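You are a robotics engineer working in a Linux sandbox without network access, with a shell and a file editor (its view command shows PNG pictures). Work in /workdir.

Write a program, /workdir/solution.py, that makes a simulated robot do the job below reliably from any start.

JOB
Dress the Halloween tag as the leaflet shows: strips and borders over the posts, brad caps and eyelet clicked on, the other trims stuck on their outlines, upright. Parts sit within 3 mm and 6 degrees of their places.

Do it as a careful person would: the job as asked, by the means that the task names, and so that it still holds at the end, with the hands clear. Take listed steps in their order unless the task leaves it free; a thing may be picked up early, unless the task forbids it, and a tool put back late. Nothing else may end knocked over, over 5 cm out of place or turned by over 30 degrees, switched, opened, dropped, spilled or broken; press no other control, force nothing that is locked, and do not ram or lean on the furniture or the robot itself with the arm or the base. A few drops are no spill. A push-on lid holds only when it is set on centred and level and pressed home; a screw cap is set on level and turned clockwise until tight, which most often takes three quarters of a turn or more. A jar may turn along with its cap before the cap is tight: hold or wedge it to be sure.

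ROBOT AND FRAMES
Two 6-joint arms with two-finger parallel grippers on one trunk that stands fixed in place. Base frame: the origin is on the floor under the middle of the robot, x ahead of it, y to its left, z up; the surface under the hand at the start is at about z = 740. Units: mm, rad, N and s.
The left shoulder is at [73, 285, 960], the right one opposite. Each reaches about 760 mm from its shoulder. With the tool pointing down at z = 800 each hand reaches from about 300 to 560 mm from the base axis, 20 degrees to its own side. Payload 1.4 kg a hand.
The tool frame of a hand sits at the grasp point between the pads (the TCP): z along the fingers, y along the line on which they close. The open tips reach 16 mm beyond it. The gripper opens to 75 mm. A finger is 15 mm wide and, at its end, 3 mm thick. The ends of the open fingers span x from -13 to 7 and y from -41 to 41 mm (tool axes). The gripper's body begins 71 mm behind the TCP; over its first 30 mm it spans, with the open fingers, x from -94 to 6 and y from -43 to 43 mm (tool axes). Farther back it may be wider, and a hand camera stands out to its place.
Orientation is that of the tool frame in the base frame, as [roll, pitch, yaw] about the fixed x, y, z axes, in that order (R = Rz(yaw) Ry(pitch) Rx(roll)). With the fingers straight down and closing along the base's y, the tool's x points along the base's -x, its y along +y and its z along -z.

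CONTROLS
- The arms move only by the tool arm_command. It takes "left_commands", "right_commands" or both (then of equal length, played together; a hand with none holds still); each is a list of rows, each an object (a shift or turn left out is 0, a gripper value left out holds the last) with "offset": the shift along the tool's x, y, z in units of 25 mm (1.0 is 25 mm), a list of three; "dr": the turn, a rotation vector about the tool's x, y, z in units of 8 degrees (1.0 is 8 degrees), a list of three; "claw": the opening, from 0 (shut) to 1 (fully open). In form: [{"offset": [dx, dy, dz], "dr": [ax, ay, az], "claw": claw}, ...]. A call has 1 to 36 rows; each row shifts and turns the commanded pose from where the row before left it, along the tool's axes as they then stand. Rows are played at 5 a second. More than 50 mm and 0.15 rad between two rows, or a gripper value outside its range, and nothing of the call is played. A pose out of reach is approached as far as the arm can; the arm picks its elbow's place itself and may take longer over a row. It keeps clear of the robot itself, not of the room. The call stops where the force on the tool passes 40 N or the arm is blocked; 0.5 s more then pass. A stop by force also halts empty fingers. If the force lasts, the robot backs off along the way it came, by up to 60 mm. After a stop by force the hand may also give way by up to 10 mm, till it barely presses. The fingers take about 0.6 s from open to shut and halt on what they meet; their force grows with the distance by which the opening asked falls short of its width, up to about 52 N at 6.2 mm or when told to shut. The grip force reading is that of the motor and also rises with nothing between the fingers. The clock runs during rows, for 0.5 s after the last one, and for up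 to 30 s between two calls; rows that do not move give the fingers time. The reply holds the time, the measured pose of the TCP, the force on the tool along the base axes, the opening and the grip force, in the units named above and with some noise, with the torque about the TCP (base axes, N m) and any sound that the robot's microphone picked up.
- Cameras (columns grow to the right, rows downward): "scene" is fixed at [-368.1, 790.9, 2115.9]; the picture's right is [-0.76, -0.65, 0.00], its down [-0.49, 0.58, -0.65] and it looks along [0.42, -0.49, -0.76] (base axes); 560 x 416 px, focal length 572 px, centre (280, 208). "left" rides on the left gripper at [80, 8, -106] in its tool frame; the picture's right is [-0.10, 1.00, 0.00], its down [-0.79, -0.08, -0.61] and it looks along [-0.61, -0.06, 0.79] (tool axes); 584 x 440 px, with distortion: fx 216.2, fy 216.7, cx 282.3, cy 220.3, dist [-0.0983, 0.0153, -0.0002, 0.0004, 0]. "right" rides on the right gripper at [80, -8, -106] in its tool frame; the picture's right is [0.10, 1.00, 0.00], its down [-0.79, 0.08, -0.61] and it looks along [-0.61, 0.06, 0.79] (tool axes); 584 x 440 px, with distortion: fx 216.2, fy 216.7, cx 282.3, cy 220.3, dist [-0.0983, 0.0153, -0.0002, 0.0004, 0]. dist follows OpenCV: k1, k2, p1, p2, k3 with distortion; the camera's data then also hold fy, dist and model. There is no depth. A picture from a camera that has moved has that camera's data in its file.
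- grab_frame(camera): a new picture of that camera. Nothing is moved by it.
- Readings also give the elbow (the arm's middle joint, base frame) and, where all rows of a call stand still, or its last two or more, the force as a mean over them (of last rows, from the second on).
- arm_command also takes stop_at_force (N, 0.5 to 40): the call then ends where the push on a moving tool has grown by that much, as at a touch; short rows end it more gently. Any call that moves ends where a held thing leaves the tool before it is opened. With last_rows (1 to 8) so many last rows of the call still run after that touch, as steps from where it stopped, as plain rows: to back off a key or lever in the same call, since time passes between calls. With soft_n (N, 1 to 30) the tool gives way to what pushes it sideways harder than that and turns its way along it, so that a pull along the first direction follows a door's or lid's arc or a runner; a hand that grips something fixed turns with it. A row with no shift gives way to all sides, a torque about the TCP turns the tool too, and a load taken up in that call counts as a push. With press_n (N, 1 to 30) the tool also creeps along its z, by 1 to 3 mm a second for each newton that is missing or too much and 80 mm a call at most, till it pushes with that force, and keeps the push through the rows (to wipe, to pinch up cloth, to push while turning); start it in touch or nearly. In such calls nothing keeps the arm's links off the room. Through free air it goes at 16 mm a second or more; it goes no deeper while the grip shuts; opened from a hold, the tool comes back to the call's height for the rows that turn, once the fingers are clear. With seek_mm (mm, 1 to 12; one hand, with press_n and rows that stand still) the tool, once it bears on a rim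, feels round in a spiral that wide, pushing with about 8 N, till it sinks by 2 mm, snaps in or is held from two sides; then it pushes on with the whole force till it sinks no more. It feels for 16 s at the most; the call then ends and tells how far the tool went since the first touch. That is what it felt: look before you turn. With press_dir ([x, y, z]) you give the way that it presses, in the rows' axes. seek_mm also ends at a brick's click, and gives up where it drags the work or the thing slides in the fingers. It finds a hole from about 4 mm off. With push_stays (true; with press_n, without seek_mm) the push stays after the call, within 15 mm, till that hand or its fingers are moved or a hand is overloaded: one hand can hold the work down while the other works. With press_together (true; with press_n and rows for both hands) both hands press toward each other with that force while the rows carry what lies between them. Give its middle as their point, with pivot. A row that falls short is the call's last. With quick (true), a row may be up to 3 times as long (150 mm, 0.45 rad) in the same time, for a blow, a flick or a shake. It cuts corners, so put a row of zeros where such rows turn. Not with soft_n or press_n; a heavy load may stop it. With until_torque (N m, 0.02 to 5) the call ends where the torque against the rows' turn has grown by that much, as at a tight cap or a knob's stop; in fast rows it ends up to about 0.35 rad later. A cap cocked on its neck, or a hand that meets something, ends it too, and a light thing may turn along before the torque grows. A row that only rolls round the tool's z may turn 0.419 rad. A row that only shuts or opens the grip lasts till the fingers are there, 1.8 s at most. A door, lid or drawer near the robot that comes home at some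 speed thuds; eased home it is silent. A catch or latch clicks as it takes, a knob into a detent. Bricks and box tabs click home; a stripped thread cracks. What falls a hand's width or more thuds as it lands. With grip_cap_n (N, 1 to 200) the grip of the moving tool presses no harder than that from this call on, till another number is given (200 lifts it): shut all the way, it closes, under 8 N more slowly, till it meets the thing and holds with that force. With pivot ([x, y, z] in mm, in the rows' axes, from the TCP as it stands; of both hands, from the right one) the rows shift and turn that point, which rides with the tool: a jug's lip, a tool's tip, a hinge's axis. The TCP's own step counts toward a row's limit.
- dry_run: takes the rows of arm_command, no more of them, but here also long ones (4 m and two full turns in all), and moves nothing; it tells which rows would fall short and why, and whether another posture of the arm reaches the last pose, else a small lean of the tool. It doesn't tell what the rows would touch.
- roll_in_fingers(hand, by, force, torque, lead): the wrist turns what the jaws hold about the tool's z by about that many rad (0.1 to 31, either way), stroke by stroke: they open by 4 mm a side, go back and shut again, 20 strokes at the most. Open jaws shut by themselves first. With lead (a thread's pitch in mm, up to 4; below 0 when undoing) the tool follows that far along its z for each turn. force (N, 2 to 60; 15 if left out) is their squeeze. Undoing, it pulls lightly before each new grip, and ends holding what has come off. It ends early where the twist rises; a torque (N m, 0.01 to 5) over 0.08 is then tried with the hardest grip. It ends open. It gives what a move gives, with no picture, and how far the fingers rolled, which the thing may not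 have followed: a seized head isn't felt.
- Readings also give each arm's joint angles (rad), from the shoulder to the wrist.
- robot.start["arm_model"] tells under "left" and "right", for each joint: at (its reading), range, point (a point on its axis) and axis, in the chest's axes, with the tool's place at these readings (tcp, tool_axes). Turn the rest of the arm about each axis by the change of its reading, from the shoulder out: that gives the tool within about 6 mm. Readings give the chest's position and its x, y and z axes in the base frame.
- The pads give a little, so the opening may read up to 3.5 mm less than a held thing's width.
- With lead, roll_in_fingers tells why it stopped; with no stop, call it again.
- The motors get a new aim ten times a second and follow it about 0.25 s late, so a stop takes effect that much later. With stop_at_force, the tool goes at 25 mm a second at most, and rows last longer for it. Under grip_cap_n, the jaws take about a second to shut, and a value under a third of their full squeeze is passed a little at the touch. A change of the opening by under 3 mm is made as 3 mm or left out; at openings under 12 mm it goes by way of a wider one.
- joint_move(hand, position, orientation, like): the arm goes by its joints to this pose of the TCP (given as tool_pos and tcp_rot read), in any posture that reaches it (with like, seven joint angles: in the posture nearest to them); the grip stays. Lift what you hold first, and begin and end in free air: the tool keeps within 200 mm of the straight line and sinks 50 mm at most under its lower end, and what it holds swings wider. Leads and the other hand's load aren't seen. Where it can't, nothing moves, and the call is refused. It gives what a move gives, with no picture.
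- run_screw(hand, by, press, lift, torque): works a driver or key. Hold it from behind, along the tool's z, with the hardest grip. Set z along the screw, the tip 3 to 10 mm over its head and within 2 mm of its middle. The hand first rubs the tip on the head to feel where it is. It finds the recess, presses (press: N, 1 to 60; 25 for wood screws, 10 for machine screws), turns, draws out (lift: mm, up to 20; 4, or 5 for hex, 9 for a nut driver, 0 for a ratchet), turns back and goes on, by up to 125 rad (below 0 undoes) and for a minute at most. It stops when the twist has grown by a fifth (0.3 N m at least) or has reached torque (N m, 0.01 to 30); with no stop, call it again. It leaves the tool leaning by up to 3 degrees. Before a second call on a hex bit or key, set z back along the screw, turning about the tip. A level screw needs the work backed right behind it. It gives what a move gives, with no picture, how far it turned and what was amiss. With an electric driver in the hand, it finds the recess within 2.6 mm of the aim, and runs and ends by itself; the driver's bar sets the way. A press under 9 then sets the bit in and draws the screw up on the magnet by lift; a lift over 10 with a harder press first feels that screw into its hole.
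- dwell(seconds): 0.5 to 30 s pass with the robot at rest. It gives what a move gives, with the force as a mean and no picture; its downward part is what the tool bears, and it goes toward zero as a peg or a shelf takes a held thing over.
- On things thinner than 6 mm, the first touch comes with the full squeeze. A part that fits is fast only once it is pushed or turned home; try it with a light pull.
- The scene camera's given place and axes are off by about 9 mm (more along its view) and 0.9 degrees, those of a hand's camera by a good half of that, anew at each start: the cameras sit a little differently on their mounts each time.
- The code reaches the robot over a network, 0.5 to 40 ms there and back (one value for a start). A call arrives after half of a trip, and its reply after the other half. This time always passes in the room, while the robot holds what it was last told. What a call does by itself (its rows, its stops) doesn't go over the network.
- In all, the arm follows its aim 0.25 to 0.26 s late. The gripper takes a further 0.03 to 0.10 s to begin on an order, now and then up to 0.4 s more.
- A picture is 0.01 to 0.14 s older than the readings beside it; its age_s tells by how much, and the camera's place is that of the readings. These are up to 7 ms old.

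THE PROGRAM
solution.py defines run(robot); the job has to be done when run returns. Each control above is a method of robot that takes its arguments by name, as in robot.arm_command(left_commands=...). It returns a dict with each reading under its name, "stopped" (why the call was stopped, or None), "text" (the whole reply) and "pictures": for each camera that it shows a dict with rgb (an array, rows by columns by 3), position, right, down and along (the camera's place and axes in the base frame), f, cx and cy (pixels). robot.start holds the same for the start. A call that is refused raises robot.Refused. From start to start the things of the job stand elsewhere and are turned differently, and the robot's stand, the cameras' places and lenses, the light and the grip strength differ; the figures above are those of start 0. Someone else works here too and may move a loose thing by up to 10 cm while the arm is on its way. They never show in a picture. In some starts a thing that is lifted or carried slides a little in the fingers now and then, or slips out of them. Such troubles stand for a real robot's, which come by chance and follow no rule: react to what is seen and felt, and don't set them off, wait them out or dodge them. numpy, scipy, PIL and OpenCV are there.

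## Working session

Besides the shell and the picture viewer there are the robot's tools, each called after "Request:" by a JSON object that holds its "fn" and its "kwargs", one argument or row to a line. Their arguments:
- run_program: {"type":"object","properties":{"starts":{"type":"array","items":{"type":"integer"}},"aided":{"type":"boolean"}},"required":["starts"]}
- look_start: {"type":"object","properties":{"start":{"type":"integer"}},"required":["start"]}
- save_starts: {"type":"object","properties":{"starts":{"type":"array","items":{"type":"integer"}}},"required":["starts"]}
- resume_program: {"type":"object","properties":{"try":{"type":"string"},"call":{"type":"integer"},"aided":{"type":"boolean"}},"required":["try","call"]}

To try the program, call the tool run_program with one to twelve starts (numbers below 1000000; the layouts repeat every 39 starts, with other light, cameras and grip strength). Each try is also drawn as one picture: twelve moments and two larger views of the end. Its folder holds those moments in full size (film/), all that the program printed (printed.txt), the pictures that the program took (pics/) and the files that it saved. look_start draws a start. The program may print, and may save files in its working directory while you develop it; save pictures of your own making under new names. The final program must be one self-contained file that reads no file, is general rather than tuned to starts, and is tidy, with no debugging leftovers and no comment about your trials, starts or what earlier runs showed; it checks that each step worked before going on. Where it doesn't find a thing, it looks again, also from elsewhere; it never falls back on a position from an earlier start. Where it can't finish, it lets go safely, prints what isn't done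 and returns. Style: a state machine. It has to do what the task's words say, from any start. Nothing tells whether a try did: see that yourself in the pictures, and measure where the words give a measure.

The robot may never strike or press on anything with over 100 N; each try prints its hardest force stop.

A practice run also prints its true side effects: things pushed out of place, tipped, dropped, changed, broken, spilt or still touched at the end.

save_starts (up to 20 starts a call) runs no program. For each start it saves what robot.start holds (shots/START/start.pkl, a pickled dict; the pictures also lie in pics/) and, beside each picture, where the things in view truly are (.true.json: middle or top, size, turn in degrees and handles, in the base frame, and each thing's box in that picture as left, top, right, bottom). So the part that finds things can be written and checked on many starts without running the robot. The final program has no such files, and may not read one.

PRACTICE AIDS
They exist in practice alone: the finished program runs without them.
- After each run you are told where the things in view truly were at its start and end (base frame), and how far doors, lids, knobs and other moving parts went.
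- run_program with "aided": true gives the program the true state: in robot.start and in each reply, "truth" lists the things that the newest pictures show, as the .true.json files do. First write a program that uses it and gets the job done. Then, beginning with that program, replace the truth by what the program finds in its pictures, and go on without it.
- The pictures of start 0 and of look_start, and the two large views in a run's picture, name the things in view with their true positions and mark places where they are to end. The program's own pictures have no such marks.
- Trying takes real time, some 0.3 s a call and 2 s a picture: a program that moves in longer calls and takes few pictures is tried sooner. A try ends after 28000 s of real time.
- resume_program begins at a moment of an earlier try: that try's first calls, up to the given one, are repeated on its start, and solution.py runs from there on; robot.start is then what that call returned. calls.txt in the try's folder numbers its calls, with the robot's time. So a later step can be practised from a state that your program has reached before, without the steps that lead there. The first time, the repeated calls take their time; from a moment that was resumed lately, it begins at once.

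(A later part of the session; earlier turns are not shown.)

View /workdir/tmp/a.png

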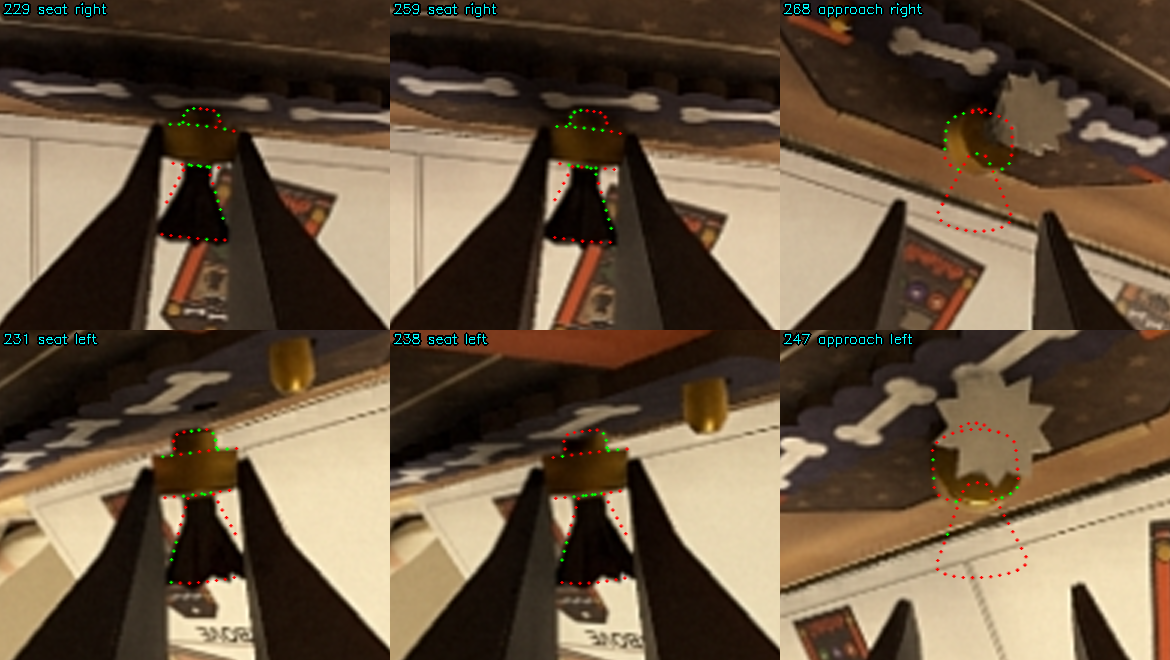

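```bash
cd /workdir && wc -l src/*.py && cat src/h_job.py
```

```text
   170 src/a_geometry.py
   224 src/b_kit.py
   324 src/c_vision.py
   323 src/d_arm.py
   127 src/e_room.py
   229 src/f_bench.py
   331 src/g_plan.py
   523 src/h_job.py
  2251 total


# ---------------------------------------------------------------- the job

class State(enum.Enum):
    WAKE = "find the tag and learn each arm's errors"
    CHOOSE = "take up the next place on the leaflet"
    SEARCH = "look for parts that are not known"
    APPROACH = "go over the part and find it anew"
    REACH = "bring the open fingers round it"
    GRIP = "take it and see how it sits in the fingers"
    CARRY = "bring it over its place"
    SEAT = "lower it over its posts or into its hole"
    CLICK = "press it home"
    LAY = "lay it on its outline, or set it aside"
    RELEASE = "let go, and take a trim up again if it lies a little off"
    PRESS = "stick the trim on, with the fingertips"
    CHECK = "see that it sits right"
    RECOVER = "get clear after a setback"
    INSPECT = "look over the whole tag"
    FINISH = "take the hands away and report"
    DONE = "nothing is left"


PARKS = {"left": (250, 480, 960), "right": (260, -370, 960)}        # in the base frame
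# Poses for the left hand, mirrored for the right: place, yaw, tilt and roll in degrees.
TAG_SEEKING = (((340, 150, 920), -25, 10, 0), ((380, 200, 900), -60, 10, 0), ((340, 40, 920), 0, 10, 0))    # base frame
LESSONS = (((-70, 150, 140), -10, -5, 0), ((-100, 170, 80), -85, 5, 0), ((0, 30, 55), -60, 20, 0),
           ((-20, 30, 55), 0, 15, 0), ((-40, 10, 55), -35, -10, 15))
LOOKOUTS = at_height([*itertools.product((-150, -10, 130), (-380, -240, -100, 70, 230)), (215, -290)], BOARD_Z)
HOPS = ((0, 0), (0, 0), (1.6, 0), (-1.6, 0), (0, 1.4), (0, -1.4), (-3, 0), (3, 0), (-4.6, 0))    # along and across the camera's view
RAMP = np.array([0.3, 0.55, 0.8, 1, 1, 1, 0.6, 0.2, 0])
STICKING = 10.0         # N to press a trim on
FIRM_SQUEEZE = 48.0     # N on a part that only needs pressing home
ALLOWANCES = (0.47, 0.53, 0.6, 0.7)     # the share of the tolerance that a trim may use up, laying after laying
SLIDING = (3.0, 0.8, 3.0), (1.5, 6.0, 1.5)      # how far a part may slide in the fingers, mm and degrees
LEAST_SCORES = {Fix.POSTS: 0.56, Fix.CLICK: 0.33, Fix.GLUE: 0.45}    # of a fit that shows a part at its place
TRIES, SETBACKS = 24, 60        # approaches for one place, and setbacks in all, before it gives up


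def mirror_pose(arm, place, yaw, tilt, roll):
    side = -arm.sign
    return frame(np.multiply(place, (1, side, 1)), tool_turn(side * yaw * DEG, tilt * DEG, side * roll * DEG))


def hover_over(arm, tool, load=NO_POINTS):
    return within_reach(arm, raised(shifted(tool, EZ * HOVER), np.r_[FINGERTIP, BODY_SKIN, load], POST_HEIGHT + 7))


def sighting(arm, relief, pick, item):
    """The pose from which a part is made out before it is taken.

    Leant far, the camera meets glare or sees it too flat; a small part must stay in sight between the fingers.
    """
    tool, small = pick.tool, item.kind.radius < 25
    tilt = math.atan2(-tool[2, 0], -tool[2, 2])
    for share in (1, 0.7, 0.4):
        steeper = hover_over(arm, tool @ about(FINGERTIP[0], EY * share * (tilt - np.clip(tilt, -8 * DEG, 22 * DEG))))
        for pose in reachable(arm, steeper, 6, 30 if small else 60, 0.03):
            hidden = small and abs((pose - steeper)[:3, 3] @ tool[:3, 1]) > 6 or not arm.sees_past_plate(pose, item.middle)
            if not hidden and arm.joints_for(pose)[2] > ELBOW_STEADY and relief.room(pose, pick.gap, 3) > 4:
                return pose
    pose = hover_over(arm, tool)
    beside = None if arm.sees_past_plate(pose, item.middle) else viewpoint([arm], relief, item.middle, 0)[1]
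    return pose if beside is None else beside


def heading_of(tool):
    return math.atan2(-tool[0, 1], tool[1, 1])


class Job:
    """The state machine: one method for each state, which gives the next."""

    def __init__(self, robot):
        self.robot, self.arms = robot, [Arm(robot, "left"), Arm(robot, "right")]
        self.bench, self.places = Bench(), leaflet()
        self.bench.items = [Item(kind, flat(x, y, STAND_Z)) for kind, x, y in STANDS]
        self.missing, self.lookouts, self.allowances, self.rounds, self.setbacks = [], [], [], 0, 0
        self.place = self.item = self.plan = self.hold = self.goal = self.opening = None

    def run(self):
        state = State.WAKE
        while state is not State.DONE:
            try:
                state = getattr(self, state.name.lower())()
            except (Setback, self.robot.Refused) as why:
                print(f"Setback in {state.name.lower()}: {why}")
                self.setbacks += 1
                state = State.RECOVER if self.setbacks < SETBACKS and state is not State.FINISH else State.FINISH

    # -- moving and looking

    def other(self, arm):
        return self.arms[arm is self.arms[0]]

    def load(self):
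        return carry(self.hold.pose, self.item.kind.corners) if self.hold else NO_POINTS

    def move(self, arm, pose, gap=None):
        """Take a hand over everything to a pose."""
        self.arm = arm
        arm.renew_aim()
        relief = Relief(self.bench.bodies(but=self.hold and self.item))
        goals = route(arm, relief, arm.pose, pose, max(arm.gap, gap or 0), self.load())
        if not goals or not arm.allows(goals, gap):
            raise Setback(f"the {arm.side} hand has no way there")
        arm.follow(goals, gap, rest=1)
        if abs(arm.q - goals[-1]).max() > 0.03:
            arm.aim_known = False
            arm.renew_aim()

    def park(self, arm):
        if not arm.parked:
            self.move(arm, arm.base() @ frame(PARKS[arm.side], tool_turn(-arm.sign * 25 * DEG, 10 * DEG)))
            arm.parked = True

    def travel(self, arm, pose, gap=None):
        """The other hand makes way, then this one goes."""
        self.park(self.other(arm))
        self.move(arm, pose, gap)

    def look(self, learn=True, search=0):
        """A picture from the working hand, set right by the tag where that is in view."""
        view = self.arm.snap()
        if self.hold:
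            self.item.pose = self.arm.pose @ self.hold.pose
        view.heed(self.bench.blockers())
        view.anchored = self.arm.see_tag(view, search, learn) is not None
        return view

    def look_at(self, point, turn=0):
        arm, pose = viewpoint(self.arms, Relief(self.bench.bodies()), point, turn)
        if arm is None:
            return None
        self.travel(arm, pose, FULL_GAP)
        return self.look()

    def see_hold(self, mm, degrees, learn=True):
        """Look how the part sits in the fingers; the scatter is along the view, across it and in height."""
        view = self.look(learn)
        tool = view.pose @ inv(self.arm.mount())
        self.item.pose = tool @ self.hold.pose
        fit = self.bench.fit(view, self.item, level_spread(self.item.pose, mm, degrees, heading_of(tool)), 4.0)
        if fit.score < 0.7 or not fit.sure:
            slid = self.bench.fit(view, self.item, level_spread(self.item.pose, *SLIDING, heading_of(tool)), 6.0)
            fit = slid if slid.sure and slid.score > fit.score + (0.17 if fit.sure else 0.07) else fit
        if fit.sure:
            self.item.pose, self.hold = fit.pose, Hold(inv(tool) @ fit.pose, self.hold.width)
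        return fit.sure

    def still_held(self):
        if abs(self.arm.gap - self.hold.width + 1) > 3:
            raise Setback(f"the {self.item.kind.name} is not between the fingers")

    def align(self, pose):
        """Bring the held part to a pose in the air, as closely as the arm can."""
        arm, kind = self.arm, self.item.kind
        arm.glide(pose @ inv(self.hold.pose))
        arm.steer(pose @ inv(self.hold.pose), carry(self.hold.pose, kind.anchors), 1.0, 1.2, 4)
        self.still_held()
        self.see_hold(0.3, 0.4)
        arm.steer(pose @ inv(self.hold.pose), carry(self.hold.pose, kind.anchors), 0.7, 1.0, 8)

    def planned(self, ask):
        """What a planner answers for the part in hand; if nothing, then one that keeps smaller margins."""
        return next(filter(None, (ask(Planner(self.arms, self.bench, self.item, bold)) for bold in (False, True))), None)

    def recentred(self, tool, hold, learn):
        """The tool's pose for taking the part, shifted to where a new picture shows it."""
        item = self.item
        item.pose = tool @ hold.pose
        fit = self.bench.fit(self.look(learn), item, level_spread(item.pose, (2, 2, 0.4), 1.0), 3.0)
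        return shifted(tool, (fit.pose - item.pose)[:3, 3] * (1, 1, 0) * fit.sure)

    def new_round(self, near):
        """List the points to look at for parts, beginning with this one."""
        self.lookouts = [near, *sorted(LOOKOUTS, key=lambda point: norm(point - near))]
        self.rounds += 1

    def lose(self, item):
        self.bench.items = [other for other in self.bench.items if other is not item]
        self.missing += [item] * (not item.kind.round)
        self.new_round(np.r_[item.middle[:2], BOARD_Z])

    def fault(self, view, place):
        """By how much a placed part is off, as a share of what is allowed; None if it cannot be seen."""
        item = place.item or self.item
        scatter = ((2, 2, 1.5), 2.5) if place.fix is Fix.POSTS else ((2, 2, 0.3), (0.6, 0.6, 3))
        fit = self.bench.fit(view, item, level_spread(item.pose, *scatter), 3.5)
        if not view.anchored or fit.score < LEAST_SCORES[place.fix] or not (fit.sure or place.fix is Fix.CLICK):
            return None
        item.pose = fit.pose
        turn = lean_of(fit.pose) if item.kind.round else norm(rotvec(inv(place.pose) @ fit.pose))
        high = (carry(fit.pose, item.kind.anchors) - carry(place.pose, item.kind.anchors))[:, 2].max()
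        share = max(norm((fit.pose - place.pose)[:2, 3]) / 3, turn / (6 * DEG), high / 3)
        return share / 1.8 if place.fix is Fix.POSTS else share     # on its posts, a part cannot be a little off

    def to_redo(self, fault, limit):
        """Whether the part is to be taken again; if it is over the limit but still within bounds, only where that is easy."""
        if fault is None or fault > 1:
            return True
        return fault > limit and self.place.tries < TRIES // 2 and self.planned(lambda planner: planner.direct(planner.here, self.place))

    def seated(self):
        """Whether the part stands in its hole or on its post."""
        place, pose = self.place, self.item.pose
        return place.fix is Fix.CLICK and norm((pose - place.pose)[:2, 3]) < 3.5 and lean_of(pose) < 25 * DEG

    def tick_off(self):
        self.place.item, self.item.placed, self.arm.snapped = self.item, True, False

    def set_down(self):
        """Lower the part in hand onto whatever is under it, and let go."""
        arm = self.arm
        room = Relief(self.bench.bodies(but=self.item)).over(carry(arm.pose, np.r_[self.load(), finger_points(round(arm.gap))]))
        arm.glide(shifted(arm.pose, -EZ * room))
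        self.item.pose, self.hold = arm.pose @ self.hold.pose, None
        arm.grip(arm.gap + 9)
        arm.glide(hover_over(arm, arm.pose))

    # -- the states

    def wake(self):
        arm = self.arm = next(arm for arm in self.arms if not arm.taught)
        other, views = self.other(arm), []
        arm.start_over(other.base() if other.taught else arm.from_base)
        found = other.taught or self.look(search=200).anchored
        for pose in TAG_SEEKING:
            if not found:
                self.travel(arm, arm.base() @ mirror_pose(arm, *pose))
                found = self.look(search=200).anchored
        relief = Relief(self.bench.bodies())
        for lesson in LESSONS * found:
            poses = reachable(arm, mirror_pose(arm, *lesson), 18, 220, 0.08)
            pose = next((pose for pose in poses if relief.room(pose, FULL_GAP, 5) > 5), None)
            if pose is not None:
                self.travel(arm, pose)
                view = self.look(search=70 * (len(views) < 2))
                views += [view] * view.anchored
        if len(views) < 3:
            self.arms.reverse()
            self.setbacks += SETBACKS // 6
            raise Setback(f"the {arm.side} hand cannot make out the tag")
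        arm.taught = True
        for view in views:
            self.bench.notice(view)
        self.new_round(np.array([-90.0, -270.0, BOARD_Z]))
        return State.CHOOSE if other.taught else State.WAKE

    def choose(self):
        todo = [place for place in self.places if place.item is None]
        if not todo or todo[0].tries >= TRIES:
            return State.FINISH if todo else State.INSPECT
        self.place = place = todo[0]
        kinds = [place.kind for place in todo]
        if self.lookouts and any(len(self.bench.loose(kind)) < kinds.count(kind) for kind in kinds):
            return State.SEARCH
        self.lookouts, items = [], sorted(self.bench.loose(place.kind), key=lambda item: norm(item.middle - place.pose[:3, 3]))
        for self.item in items:
            self.plan = self.planned(lambda planner: planner.plan(place))
            if self.plan:
                return State.APPROACH
        print(f"No {place.kind.name} is in {'reach' if items else 'sight'}; looking again.")
        place.tries += TRIES // 4
        for item in items or self.bench.alike(place.kind):
            item.votes = {}
            view = self.look_at(item.middle, (0, 60, -60)[place.tries // 6 % 3])
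            if not (view and self.bench.confirm(view, item)):
                self.lose(item)
        if not items:
            self.new_round(place.pose[:3, 3])
        return State.CHOOSE

    def search(self):
        point = self.lookouts.pop(0)
        view = self.look_at(point, (0, 0, 60, -60)[self.rounds % 4])
        if view:
            for item in list(self.missing):
                pose = self.bench.seek(view, item, point)
                if pose is not None:
                    item.pose = pose
                    self.missing.remove(item)
                    self.bench.items.append(item)
            self.bench.notice(view)
        return State.CHOOSE

    def approach(self):
        item, old, place, before = self.item, self.plan, self.place, self.item.pose
        place.tries += 1
        self.goal, self.allowances, old.arm.snapped = None, list(ALLOWANCES), False
        self.travel(old.arm, sighting(old.arm, Relief(self.bench.bodies()), old.pick, item), old.pick.gap)
        view = self.look()
        found = self.seated() and self.fault(view, place) is not None or self.bench.confirm(view, item)
        if not found or item.kind is not place.kind:
            print(f"The {place.kind.name} is not where it was.")
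            if item.kind is place.kind:
                self.bench.failed[item.kind].append(old.pick.tool)
                self.lose(item)
            return State.CHOOSE
        if place.fix is Fix.POSTS and abs(carry(item.pose, item.kind.anchors) - carry(place.pose, item.kind.anchors)).max() < 1.5:
            self.tick_off()
            return State.CHOOSE
        unmoved = norm((item.pose - before)[:3, 3]) < 15 and item.pose[:3, 2] @ before[:3, 2] > 0.9
        plan = unmoved and self.planned(lambda planner: planner.again(old)) or self.planned(lambda planner: planner.plan(place))
        if plan is None or place.tries > TRIES:
            return State.CHOOSE
        self.plan, change = replace(plan, sighted=True), inv(old.pick.tool) @ plan.pick.tool
        settled_on = unmoved and old.sighted or norm(change[:3, 3]) < 14 and norm(rotvec(change)) < 17 * DEG
        return State.REACH if plan.arm is old.arm and settled_on else State.APPROACH

    def reach(self):
        arm, tool, hold = self.arm, self.plan.pick.tool, self.plan.hold
        pads = np.array([(0, side * hold.width / 2, TIP) for side in (1, -1)])
        if norm(rotvec(inv(arm.pose) @ tool)) > 12 * DEG or norm((arm.pose - tool)[:2, 3]) > 20:
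            self.move(arm, hover_over(arm, tool), self.plan.pick.gap)
            tool = self.recentred(tool, hold, True)
        if (arm.pose - tool)[2, 3] > 8:
            above = within_reach(arm, shifted(tool, EZ * 18))
            arm.glide(above, pitch=5, gap=self.plan.pick.gap)
            arm.steer(above, pads, 2.0, 6.0)
            arm.glide(tool)
        arm.steer(tool, pads, 1.2, 0.6)
        tool = self.recentred(tool, hold, False)
        arm.settle(tool, pads, 1.5, 0.8)
        self.plan = replace(self.plan, pick=replace(self.plan.pick, tool=tool))
        return State.GRIP

    def grip(self):
        arm, item, tool, hold = self.arm, self.item, self.plan.pick.tool, self.plan.hold
        slip = (tool[:3, 3] - arm.pose[:3, 3]) @ tool[:3, :3] * (1, 0, 1)
        item.votes = {}
        arm.grip(0, FIRM_SQUEEZE if self.seated() else item.kind.squeeze)
        if abs(arm.gap - hold.width + 1) > 3:
            raise Setback(f"the fingers have not closed on the {item.kind.name}")
        self.hold = Hold(shifted(hold.pose, slip), hold.width)
        if self.seated():
            self.plan, self.goal, self.opening = replace(self.plan, place=self.place), self.place.pose, self.plan.pick.gap
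            return State.CLICK
        arm.glide(shifted(arm.pose, EZ * 8), pitch=2.5)
        arm.glide(hover_over(arm, tool, self.load()), pitch=5)
        self.still_held()
        self.see_hold((1.5, 0.7, 0.7), (1.0, 2.5, 1.0))
        return State.CARRY

    def carry(self):
        arm, before = self.arm, self.hold
        put = self.planned(lambda planner: planner.put(arm, self.hold, self.plan.place, True))
        if put is None:
            raise Setback(f"the {self.item.kind.name} sits badly in the fingers")
        self.goal, self.opening = put.tool @ self.hold.pose, put.gap
        self.opening += 3 * (self.item.kind is CAT)       # a finger may rest against the bone border, which is fast by then
        self.travel(arm, hover_over(arm, put.tool, self.load()))
        self.still_held()
        self.see_hold(0.5, 0.7)
        change = inv(before.pose) @ self.hold.pose
        if norm(change[:3, 3]) > 2 or norm(rotvec(change)) > 3 * DEG:
            return State.CARRY
        return State.SEAT if self.plan.place.fix in (Fix.POSTS, Fix.CLICK) else State.LAY

    def seat(self):
        arm, kind = self.arm, self.item.kind
        top, depths = (0.0, (1.0, 0.5)) if kind is EYELET else (POST_HEIGHT, (3.0, 2.0))
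        for hop in HOPS:
            goal = shifted(self.goal, rot(EZ * heading_of(arm.pose)) @ (*hop, 0))
            self.align(shifted(goal, EZ * (top + 1.8 - carry(goal, kind.anchors)[:, 2].min())))
            arm.glide(goal @ inv(self.hold.pose), pitch=1.0, rest=1)
            for pressed, depth in enumerate(depths):
                if pressed:
                    arm.push(carry(self.hold.pose, kind.anchors.mean(0)), (3, 5, 5, 2))
                self.still_held()
                sure = self.see_hold(0.4, (0.7, 0.7 if kind.round else 3.0, 0.7), learn=False) or kind.round
                if arm.snapped or sure and carry(self.item.pose, kind.anchors)[:, 2].max() < top - depth:
                    return State.CLICK if self.plan.place.fix is Fix.CLICK else State.RELEASE
            arm.glide(shifted(arm.pose, EZ * 4))
        raise Setback(f"the {kind.name} does not go {Fix.POSTS.value if top else 'into its hole'}")

    def click(self):
        arm, start, middle = self.arm, self.arm.pose, carry(self.hold.pose, self.item.kind.middle)
        with contextlib.suppress(Setback):      # after a stop the part is let go where it stands, lest it lift the tag
            for force in (24, 28, 32) if self.item.kind is EYELET else (19, 23, 27):
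                if not arm.snapped and arm.miss(start, middle[None])[0] < 2.5:
                    arm.push(middle, RAMP * force)
        return State.RELEASE

    def lay(self):
        arm, back = self.arm, inv(self.hold.pose)
        arm.glide(shifted(self.goal, EZ * 6) @ back, pitch=4)
        arm.steer(shifted(self.goal, EZ * 6) @ back, carry(self.hold.pose, self.item.kind.anchors), 2.0, 2.5)
        if self.plan.place.fix is Fix.NONE:
            arm.glide(shifted(self.goal, EZ * -0.7) @ back, pitch=1.5, rest=1)
        else:
            self.align(shifted(self.goal, EZ * 1.2))
            arm.settle(shifted(self.goal, EZ * 1.2) @ inv(self.hold.pose), carry(self.hold.pose, self.item.kind.anchors), 0.7, 1.0)
        return State.RELEASE

    def release(self):
        arm, item, place = self.arm, self.item, self.plan.place
        if place.fix is not Fix.CLICK:
            self.still_held()
        if place.fix is not Fix.GLUE:
            arm.play([arm.q])
        hold, self.hold = self.hold, None
        item.pose = self.goal if place.fix is Fix.NONE else place.pose
        arm.grip(self.opening)
        if place.fix is Fix.GLUE and self.allowances and (self.fault(self.look(), place) or 0) > self.allowances.pop(0):
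            tool = shifted(arm.pose, item.pose[:3, 3] - carry(arm.pose, hold.pose[:3, 3]))
            self.plan = replace(self.plan, hold=hold, pick=Stance(0, tool, self.opening))
            arm.glide(shifted(arm.pose, EZ * (tool - arm.pose)[2, 3]))
            return State.GRIP
        arm.glide(shifted(arm.pose, EZ * 8), hover_over(arm, arm.pose), pitch=3.5)
        if place.fix is Fix.NONE:
            item.distance, item.votes = math.inf, {(item.kind, round(lean_of(place.pose) / DEG)): 2 * FULL_VOTE}
            self.bench.notice(self.look())
            if item not in self.bench.items:
                self.lose(item)
            return State.CHOOSE
        if place.fix is Fix.GLUE:
            return State.PRESS
        if place.fix is Fix.CLICK and not arm.snapped:
            print(f"The {item.kind.name} has not clicked; taking it anew where it stands.")
            self.bench.failed[item.kind].append(self.goal @ inv(hold.pose))
            item.pose = shifted(place.pose, EZ * 1.5)
            return State.CHOOSE
        self.tick_off()
        return State.CHECK if place.fix is Fix.POSTS else State.CHOOSE

    def press(self):
        arm, item, turn = self.arm, self.item, self.arm.pose[:3, :3]
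        if self.to_redo(self.fault(self.look(), self.place) or 0, 0.85):
            print(f"The {item.kind.name} is off its outline; taking it again.")
            return State.CHOOSE
        tip = FINGERTIP[0] + EX * 5.5 * np.clip(-turn[2, 0] / 0.1, -1, 1)
        tool = frame(carry(item.pose, EZ * item.kind.height) - turn @ tip, turn)
        arm.grip(0, FREE_GRIP)
        if arm.gap > 3:
            raise Setback("the fingers do not shut")
        arm.glide(shifted(tool, EZ * 5), pitch=4)
        arm.steer(shifted(tool, EZ * 5), tip[None], 0.2 * np.ptp(item.kind.outline, axis=0).min(), 5.0)
        for slack in (3.5, 3.5, 5.0):
            arm.glide(shifted(tool, -1.5 * EZ), pitch=2.5)
            arm.push(tip, RAMP * STICKING)
            if arm.miss(tool, tip[None])[1] < slack:
                break
        else:
            raise Setback(f"the fingertips have not met the {item.kind.name}")
        arm.glide(shifted(arm.pose, EZ * 4), hover_over(arm, tool), pitch=4)
        arm.grip(FULL_GAP)
        self.tick_off()
        return State.CHECK

    def check(self):
        place, item = self.place, self.item
        fault = self.fault(self.look(), place) if self.arm.pose[2, 2] < -0.88 else None
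        for turn in (0, 60, -60):
            if fault is None or turn == 0 and fault > 0.6:
                view = self.look_at(place.pose[:3, 3], turn)
                fault = view and self.fault(view, place)
        if self.to_redo(fault, 0.72 if place.fix is Fix.GLUE and place.tries < 6 else 0.85):
            print(f"The {item.kind.name} is not right; taking it again.")
            place.item, item.placed = None, False
        elif item.kind is CAT:
            for later in self.places:
                later.pose = blend(later.pose, item.pose @ inv(place.pose) @ later.pose, 0.5 * (later.kind is BAT))
        return State.CHOOSE

    def recover(self):
        arm = self.arm
        if arm.snapped and self.place.fix is Fix.CLICK and self.seated():
            self.item.pose, self.hold = self.place.pose, None
            self.tick_off()
        elif self.item and self.plan:
            putting = self.hold and self.goal is not None
            self.bench.failed[self.item.kind].append(self.goal @ inv(self.hold.pose) if putting else self.plan.pick.tool)
        if self.hold and abs(arm.gap - self.hold.width + 1) > 3:
            self.item.pose, self.hold = arm.pose @ self.hold.pose, None
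            self.lose(self.item)
        if not self.hold and self.plan and arm.gap < self.plan.pick.gap - 3:
            arm.grip(self.plan.pick.gap)
        arm.glide(hover_over(arm, shifted(arm.pose, EZ * (8 - HOVER)), self.load()), pitch=4)
        arm.renew_aim()
        if not self.hold:
            return State.CHOOSE if all(arm.taught for arm in self.arms) else State.WAKE
        self.still_held()
        self.see_hold(2.0, 8.0)
        self.item.pose = arm.pose @ self.hold.pose
        plan = self.planned(lambda planner: planner.aside(arm, self.hold, self.place))
        if plan is None:
            self.set_down()
            self.lose(self.item)
            return State.CHOOSE
        self.plan = replace(plan, pick=self.plan.pick)
        return State.CARRY

    def inspect(self):
        faults = {}
        for point in ((-50, 0, 0), (30, 0, 0)):
            view = self.look_at(np.array(point, float))
            for place in self.places:
                fault = view and place.fix is Fix.GLUE and self.fault(view, place)
                faults.setdefault(place, []).extend([fault] if fault else [])
        for place, found in faults.items():
            self.place, self.item = place, place.item
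            if place.fix is Fix.GLUE and self.to_redo(np.mean(found) if found else None, 0.9):
                print(f"The {place.kind.name} has moved; taking it again.")
                place.item.placed, place.item = False, None
        return State.FINISH if all(place.item for place in self.places) else State.CHOOSE

    def finish(self):
        if self.hold:
            with contextlib.suppress(Setback, self.robot.Refused):
                self.set_down()
        for arm in self.arms:
            with contextlib.suppress(Setback, self.robot.Refused):
                self.park(arm)
        undone = [place for place in self.places if place.item is None]
        print("\n".join(f"Not done: the {place.kind.name} is not {place.fix.value}." for place in undone) or "The tag is dressed.")
        return State.DONE


def run(robot):
    Job(robot).run()
```

```bash
cd /workdir && cat src/g_plan.py
```

```text
# ---------------------------------------------------------------- planning a move

class Fix(enum.Enum):
    POSTS = "over its posts"
    CLICK = "clicked on"
    GLUE = "stuck on"
    NONE = "set aside"


@dataclass(eq=False)
class Place:
    """Where a part is to go, and how it is fixed there."""
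    kind: Kind
    pose: np.ndarray
    fix: Fix
    item: Item = None
    tries: int = 0


def leaflet():
    """The places in the order of the leaflet."""
    return [Place(STRIP, flat(-12, -50, 0), Fix.POSTS), Place(STRIP, flat(-12, 50, 0), Fix.POSTS),
            Place(BONES, flat(76, 0, 3), Fix.POSTS), Place(PUMPKINS, flat(-100, 0, 3), Fix.POSTS),
            *(Place(CAP, flat(*post, 6), Fix.CLICK) for post in POSTS),
            Place(CAT, flat(33, 0, 0), Fix.GLUE), Place(BAT, flat(48.7, -10, 5), Fix.GLUE),
            Place(POISON, flat(-20, 20.5, 0), Fix.GLUE), Place(VENOM, flat(-20, -20.5, 0), Fix.GLUE),
            *(Place(kind, flat(-59, y, 0), Fix.GLUE) for kind, y in zip(ROSETTES, (28, 0, -28))),
            Place(EYELET, flat(*EYELET_HOLE, 0), Fix.CLICK)]


@dataclass(eq=False)
class Hold:
    pose: np.ndarray        # of the part, in the tool's frame
    width: float
    cost: float = 0.0


@dataclass
class Stance:
    cost: float
    tool: np.ndarray
    gap: float              # how far the fingers may open there


@dataclass
class Plan:
    cost: float
    arm: Arm
    hold: Hold
    pick: Stance
    place: Place
    sighted: bool = False   # it was made after a close look at the part


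TILTS = (-33, -26, -17, -8, 0, 8, 16, 22, 28, 34, 39, 44, 48)       # degrees; beyond them the hand meets the ground
ROLLS = [(4, 0), *itertools.product((7, 10, 13, 16, 19), (-1.5, 0))]    # degrees, and mm that the fingertips stay higher
PAD = pairs(7, TIP, -7, TIP, -32, -13, 7, -13)                      # a finger's inner face, in the tool's x and z
PAD_EDGES = ConvexHull(PAD).equations
PAD_SPOTS = np.stack(np.meshgrid(np.arange(-10, 9, 0.5), np.arange(4, 18, 0.2)), -1).reshape(-1, 2)
PICK_GAPS = ((14, 3, 0.0), (14, 1, 0.3), (10, 1, 0.7), (6, 1, 1.8), (3, 0, 4.0))    # opening beyond the width, margin, cost
PUT_GAPS = ((11, 2, 0.0), (7, 2, 0.05), (7, 1, 0.2), (4, 1, 0.7), (3, 0, 1.5))
ENGAGED = 8.0           # a part whose holes are this low on the posts may be let go
HOVER = 22.0
BORDER_RESTS = [(35, 230), (-10, 0), (-50, 0)]       # on the nearer stand, or across the two strips
LYING = {kind: 92 if kind is EYELET else 90 for kind in (CAP, EYELET, *ROSETTES)}     # degrees of lean


def cheapest(options):
    return min(filter(None, options), key=lambda option: option.cost, default=None)


def tilt_cost(degrees):
    return ((degrees - 6) / 30) ** 2


def strain(q):
    """How awkward the arm stands."""
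    near = np.maximum(0.25 - np.minimum(q - JOINT_LOW, JOINT_HIGH - q), 0).sum()
    straight = (max(0.0, 1.05 - q[2]) / 0.28) ** 2 + (max(0.0, ELBOW_STEADY - q[2]) / 0.11) ** 2
    return straight + 4 * near + 0.2 * abs(q[5]) + 0.3 * abs(q[4] - math.pi / 2)


def upward(tilt):
    """The vertical in the x and z of a tool that is tilted by so many degrees."""
    return -np.array([math.sin(tilt * DEG), math.cos(tilt * DEG)])


@functools.lru_cache(None)
def pad_spot(wall, tilt, *floors):
    """Where on the pads the middle of a part's wall lies best, and what the rest of the wall costs.

    The tool has this tilt against the part.  Each floor is a tilt against the ground and how far
    below the middle of the wall the fingers may then reach.
    """
    spots = PAD_SPOTS
    for against, depth in floors:
        spots = spots[(spots @ upward(against)) - (PAD @ upward(against)).min() <= depth]
    if not len(spots):
        return None, math.inf
    samples = spots[:, None] + np.linspace(-0.5, 0.5, 7)[:, None] * (wall[1] - wall[0]) * upward(tilt)
    inside = -1.5 * np.log(np.exp((samples @ PAD_EDGES[:, :2].T + PAD_EDGES[:, 2]) / 1.5).sum(-1))
    cover = (1 - np.exp(-np.maximum(inside + 1, 0) / 2.5)).mean(1)
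    x, z = spots[cover.argmax()]
    return np.array([x, 0, z]), 0.5 / max(cover.max() - 0.12, 1e-3)


def slants(place):
    """By how many degrees a part may lean when it is brought to this place."""
    if place.fix is Fix.NONE:
        return (0, 5, -5, 9, -9) + (15, -15, 22, -22) * (lean_of(place.pose) < 0.1) if place.kind.round else (0,)
    if place.fix is Fix.POSTS:
        return (0, *(side * slant for slant in (3, 6, 8, 10, 12, 14) for side in (1, -1)))
    return (0, 7, 10, 12, 14, 16, 18) if place.kind is EYELET else (0,)


def standing(kind, lean):
    """How high the middle of its wall lies when a round part leans by so many degrees."""
    return float(((EZ * np.mean(kind.wall) - kind.corners) @ tipped(lean)[2]).max())


@functools.lru_cache(None)
def flat_holds(kind):
    """Holds of a flat part.  A rolled hand reaches farther, but its upper finger must go deep or it slips over the edge."""
    middle, holds = np.mean(kind.wall), []
    rolls = [(0, 0), (0, 1.7)] + [(side * roll, lift) for side in (1, -1) for roll, lift in ROLLS] * (kind.tips < 0)
    for (x, y, heading, width), flip, tilt, (roll, lift) in itertools.product(kind.grips, (-90, 90), TILTS, rolls):
        spot, cost = pad_spot(kind.wall, tilt, (tilt, middle - kind.tips - lift))
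        if cost < 5:
            turn = tool_turn((heading + flip) * DEG, tilt * DEG, roll * DEG)
            tool = frame((x, y, middle - width / 2 * abs(turn[2, 1])) - turn @ spot, turn)
            cost += 2 * tilt_cost(tilt) + abs(roll) * (0.35 + 0.1 * lift) + math.hypot(x, y) / 25
            cost += (kind.tips < 0) * (max(0, tilt - 28) / 3 + max(0, abs(roll) - 10) / 3)      # the camera must see the holes well
            holds.append(Hold(inv(tool), width, cost))
    return sorted(holds, key=lambda hold: hold.cost)


def end_holds(kind):
    """Holds of a lying part by its two ends, for where no finger fits beside it."""
    low, high = kind.corners[:, 2].min(), kind.corners[:, 2].max()
    turns = [spin(0, side * math.pi / 2) @ spin(2, tilt * DEG) for side in (1, -1) for tilt in (0, 5, 10)]
    return [Hold(frame(EZ * depth - turn @ EZ * (low + high) / 2, turn), high - low, depth - 3)
            for depth in (9.5, 11, 12.5) for turn in turns]


@functools.lru_cache(None)
def round_holds(kind, lean, goal_lean, final, leans):
    """Holds that take a round part from one lean to another; all angles in degrees."""
    middle, holds = np.mean(kind.wall), {}
    for tilt, sign, goal_sign, slant, lift in itertools.product(TILTS, (1, -1), (1, -1), leans, (0, 2.0, 3.0, 4.0)):
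        against = (tilt + sign * lean + 180) % 360 - 180
        put_tilt = (against - goal_sign * goal_lean - slant + 180) % 360 - 180
        if TILTS[0] - 1 <= put_tilt <= TILTS[-1] + 1:
            depth = middle - kind.tips if final else standing(kind, goal_sign * goal_lean + slant) - 1.5
            spot, cost = pad_spot(kind.wall, against, (tilt, standing(kind, lean) - 1.5 - lift), (put_tilt, depth))
            if cost < 5:
                turn = tool_turn(0, against * DEG)
                hold = Hold(inv(frame(EZ * middle - turn @ spot, turn)), 2 * kind.radius,
                            cost + tilt_cost(tilt) + tilt_cost(put_tilt))
                holds.setdefault((against, *spot), hold)
    return sorted([*holds.values(), *end_holds(kind) * (lean == goal_lean == LYING[EYELET])], key=lambda hold: hold.cost)


def resting(kind, x, y, lean=0, heading=0.0):
    """The place of a part that is set aside on the board."""
    turn = tipped(lean, heading)
    return Place(kind, frame((x, y, BOARD_Z + standing(kind, lean)) - turn @ EZ * np.mean(kind.wall), turn), Fix.NONE)


class Planner:
    """Chooses the hand, the hold and the poses that bring one part toward its place."""

    def __init__(self, arms, bench, item, bold):
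        self.arms, self.item, self.kind, self.failed = arms, item, item.kind, bench.failed[item.kind]
        self.margin, self.spare = (0.01, 0.0) if bold else (0.06, 0.8)      # rad to the joints' limits, mm under the hand
        self.poses = {arm: arm.pose for arm in arms}
        self.relief = Relief(bench.bodies(but=item))
        self.spins = np.array([flat(0, 0, 0, turn * DEG) for turn in range(0, 360, 15 if self.kind.round else 360)])
        self.here = Place(self.kind, item.pose, Fix.NONE)
        if self.kind.round:
            lean = round(lean_of(item.pose) / DEG) * is_propped(item.pose) or 90 * round(lean_of(item.pose) / DEG / 90)
            turn = tipped(LYING[self.kind] if lean == 90 else lean, math.atan2(item.pose[1, 2], item.pose[0, 2]) * (0 < lean < 180))
            self.here.pose = frame(item.middle - turn @ self.kind.middle, turn)
        self.pick, self.put, self.direct = map(functools.lru_cache(None), (self.pick, self.put, self.direct))

    def stance(self, arm, tools, costs, width, gaps, room, rise=0.0):
        """The best of these tool poses that is in reach and clear, if need be by rising.

        It is better for being like the pose that the hand has, and worse for being like one that has failed.
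        """
        def like(other):
            apart = np.linalg.norm(tools[:, :3, 3] - other[:3, 3], axis=1)
            return np.exp(((tools[:, :3, :3] * other[:3, :3]).sum((1, 2)) - 3) / 0.12 - (apart / 90) ** 2)

        options, best = [], None
        costs = costs + 0.6 * (1 - like(self.poses[arm])) + 2.5 * sum(map(like, self.failed))
        for k in np.flatnonzero((tools[:, 2, 2] < -0.6) & (abs(tools[:, 2, 1]) < 0.45)):
            q = arm.joints_for(tools[k], self.margin)
            if q is not None:
                options.append((costs[k] + strain(q) + self.kind.round * abs(tools[k, 2, 1]) * 8, tools[k]))
        for cost, tool in sorted(options, key=first):
            if best and cost > best.cost:
                break
            lack = max(0.0, room - self.relief.room(tool, width, 0))
            if lack <= rise and any(True for _ in reachable(arm, shifted(tool, EZ * HOVER), 5, 11, self.margin / 2)):
                for extra, margin, price in gaps:
                    needed = max(lack, room - self.relief.room(tool, min(width + extra, FULL_GAP), margin))
                    if needed <= rise:
                        best = cheapest([best, Stance(cost + price + 0.2 * needed, shifted(tool, EZ * needed), width + extra)])
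                    if needed <= lack:
                        break
        return best

    def pick(self, arm, hold, place, askew=False):
        """Where the tool must stand to take the part."""
        turns = [about(self.kind.middle, EX * roll * DEG) for roll in ((0, 7, -7, 12, -12) if askew else (0,))]
        tools = np.concatenate([place.pose @ self.spins @ turn @ inv(hold.pose) for turn in turns])
        return self.stance(arm, tools, 0.0, hold.width, PICK_GAPS, self.spare * (self.kind.tips > 0))

    def put(self, arm, hold, place, lenient=False):
        """Where the tool must stand for the part to be at its place; once it is held, less room will do."""
        kind, back, room = self.kind, inv(hold.pose), -0.3 if lenient else 0.6
        closing = unit(back[:3, 1] * (1, 1, 0))
        axis = closing if kind.round else np.cross(closing, EZ)
        upright = place.pose @ self.spins @ flat(0, 0, 0, math.atan2(closing[0], closing[1]) * kind.round)
        poses = np.concatenate([upright @ about(kind.anchors.mean(0), axis * slant * DEG) for slant in slants(place)])
        if place.fix is Fix.NONE:
            poses[:, 2, 3] = 0.3 + carry(place.pose, kind.corners)[:, 2].min() - (poses[:, 2, :3] @ kind.corners.T).min(1)
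        rise, costs = 3.0 if place.fix is Fix.NONE else 2.0 * lenient, np.abs(slants(place)).repeat(len(upright)) / 5
        if place.fix is Fix.POSTS:
            poses[:, 2, 3] += 1.5
            rise, room, costs = ENGAGED - 1.5 - place.pose[2, 3], room - 0.3, np.maximum(costs, costs ** 2 / 1.6)
        return self.stance(arm, poses @ back, costs, hold.width, PUT_GAPS, room, rise)

    def direct(self, start, place):
        """The best single move from one place to another, or None."""
        kind, best = self.kind, None
        leans = (round(lean_of(end.pose) / DEG) for end in (start, place))
        askew = kind.round and start is self.here and place.fix is Fix.NONE and lean_of(start.pose) < 45 * DEG
        holds = round_holds(kind, *leans, place.fix is not Fix.NONE, slants(place)) if kind.round else flat_holds(kind)
        for hold, arm in itertools.product(holds, self.arms):
            if best and hold.cost > best.cost - 1.0:
                break
            pick = self.pick(arm, hold, start, askew)
            put = pick and self.put(arm, hold, place)
            if put:
                best = cheapest([best, Plan(hold.cost + pick.cost + put.cost + 0.3 * arm.parked, arm, hold, pick, place)])
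        return best

    def spots(self):
        """Free spots on the board, the handiest first."""
        grid = np.stack(np.meshgrid(np.arange(-150, 130, 10), np.arange(-290, 300, 10)), -1).reshape(-1, 2)
        around = np.concatenate([ring(radius, 2 * radius) for radius in range(2, 51 if self.kind is CAT else 31, 4)])
        free, spots = grid[(self.relief.height(grid[:, None] + around) == BOARD_Z).all(1)], []
        for spot in sorted(free, key=lambda spot: norm(spot) + 0.5 * norm(spot - self.item.middle[:2])):
            if all(norm(spot - other) > 55 for other in spots):
                spots.append(spot)
        return spots[:8]

    def rests(self):
        """Places where the part may be set aside, in groups, each with where it would have to go next."""
        kind = self.kind
        if not kind.round:
            raised_spots = [(x, y) for owner, x, y in STANDS if owner is kind] + BORDER_RESTS * (kind in (BONES, PUMPKINS))
            stands = [Place(kind, flat(x, y, STAND_Z), Fix.NONE) for x, y in raised_spots]
            for group in (stands, *([resting(kind, *spot, 0, yaw * DEG) for yaw in (0, 45, -45, 90, -90)] for spot in self.spots)):
                yield [(rest, None) for rest in group if norm(rest.pose[:3, 3] - self.item.pose[:3, 3]) > 8
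                       and self.relief.over(carry(rest.pose, kind.filling * 1.1), 3) > -0.5]
            return
        if kind is not EYELET and lean_of(self.item.pose) < 125 * DEG:
            yield from ([(resting(kind, *spot), None)] for spot in self.spots)
        for spot in self.spots:
            upright = None if kind is EYELET else resting(kind, *spot)
            yield [(resting(kind, *spot, LYING[kind], heading * DEG), upright) for heading in range(0, 360, 30)]

    def by_rest(self, reach, place):
        """The best move to a rest from which the part can go on; reach gives the move to a rest."""
        def onward(*stops):
            stops = list(filter(None, stops))
            plans = (self.direct(a, b) for a, b in zip(stops, stops[1:]))
            return sum(plan.cost if plan else math.inf for plan in plans)

        found = []
        for group in self.rests():
            ahead = [(onward(rest, then, place), rest) for rest, then in group if then is None or reach(rest)]
            plans = [(cost, reach(rest)) for cost, rest in ahead if cost < math.inf]
            found += filter(None, [cheapest(replace(plan, cost=plan.cost + cost) for cost, plan in plans if plan)])
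            if len(found) == 4:
                break
        return cheapest(found)

    def plan(self, place):
        """The next move; where the direct one is awkward, a way over a rest is weighed against it."""
        plan = self.direct(self.here, place)
        if plan and (plan.cost < 10.5 or self.kind.round):
            return plan
        plan = cheapest([plan, self.by_rest(lambda rest: self.direct(self.here, rest), place)])
        if plan is None and lean_of(self.here.pose) > 125 * DEG and norm(self.item.middle[:2] - self.spots[0]) > 50:
            return self.direct(self.here, resting(self.kind, *self.spots[0], 180))      # first to where there is room to turn it over
        return plan

    def again(self, old):
        """A move to the same end as the old one, after a closer look, if that is still free."""
        free = old.place.fix is not Fix.NONE or self.relief.over(carry(old.place.pose, self.kind.filling), 5) > -1
        return self.direct(self.here, old.place) if free else None

    def aside(self, arm, hold, place):
        """Where a part that is in the hand can be set aside."""
        def reach(rest):
            put = self.put(arm, hold, rest)
            return put and Plan(put.cost, arm, hold, None, rest)

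        return self.by_rest(reach, place)


def viewpoint(arms, relief, point, turn):
    """A hand and a pose from which its camera looks at a point, if it can from a side turned by so much."""
    options = []
    for arm, yaw, tilt, distance in itertools.product(arms, range(-90, 91, 30), (-10, 5, 20, 35), (200, 240)):
        away = point - carry(arm.base(), (60, -300 * arm.sign, 0))
        rotation, mount = tool_turn(math.atan2(away[1], away[0]) + yaw * DEG, tilt * DEG), arm.mount()
        tool = frame(point - rotation @ (mount[:3, 2] * distance + mount[:3, 3]), rotation)
        tool = raised(tool, np.r_[BODY_SKIN, FINGERTIP], relief.highest + 18)
        q = arm.joints_for(tool, 0.1)
        if q is not None and relief.room(tool, FULL_GAP, 5) > 8:
            cost = strain(q) + abs(yaw - turn) / 40 + tilt / 20 + distance / 50 + 0.5 * arm.parked
            cost += 5 * (not arm.sees_past_plate(tool, point))
            options.append((cost, arm, tool))
    return min(options, key=first, default=(0, None, None))[1:]
```

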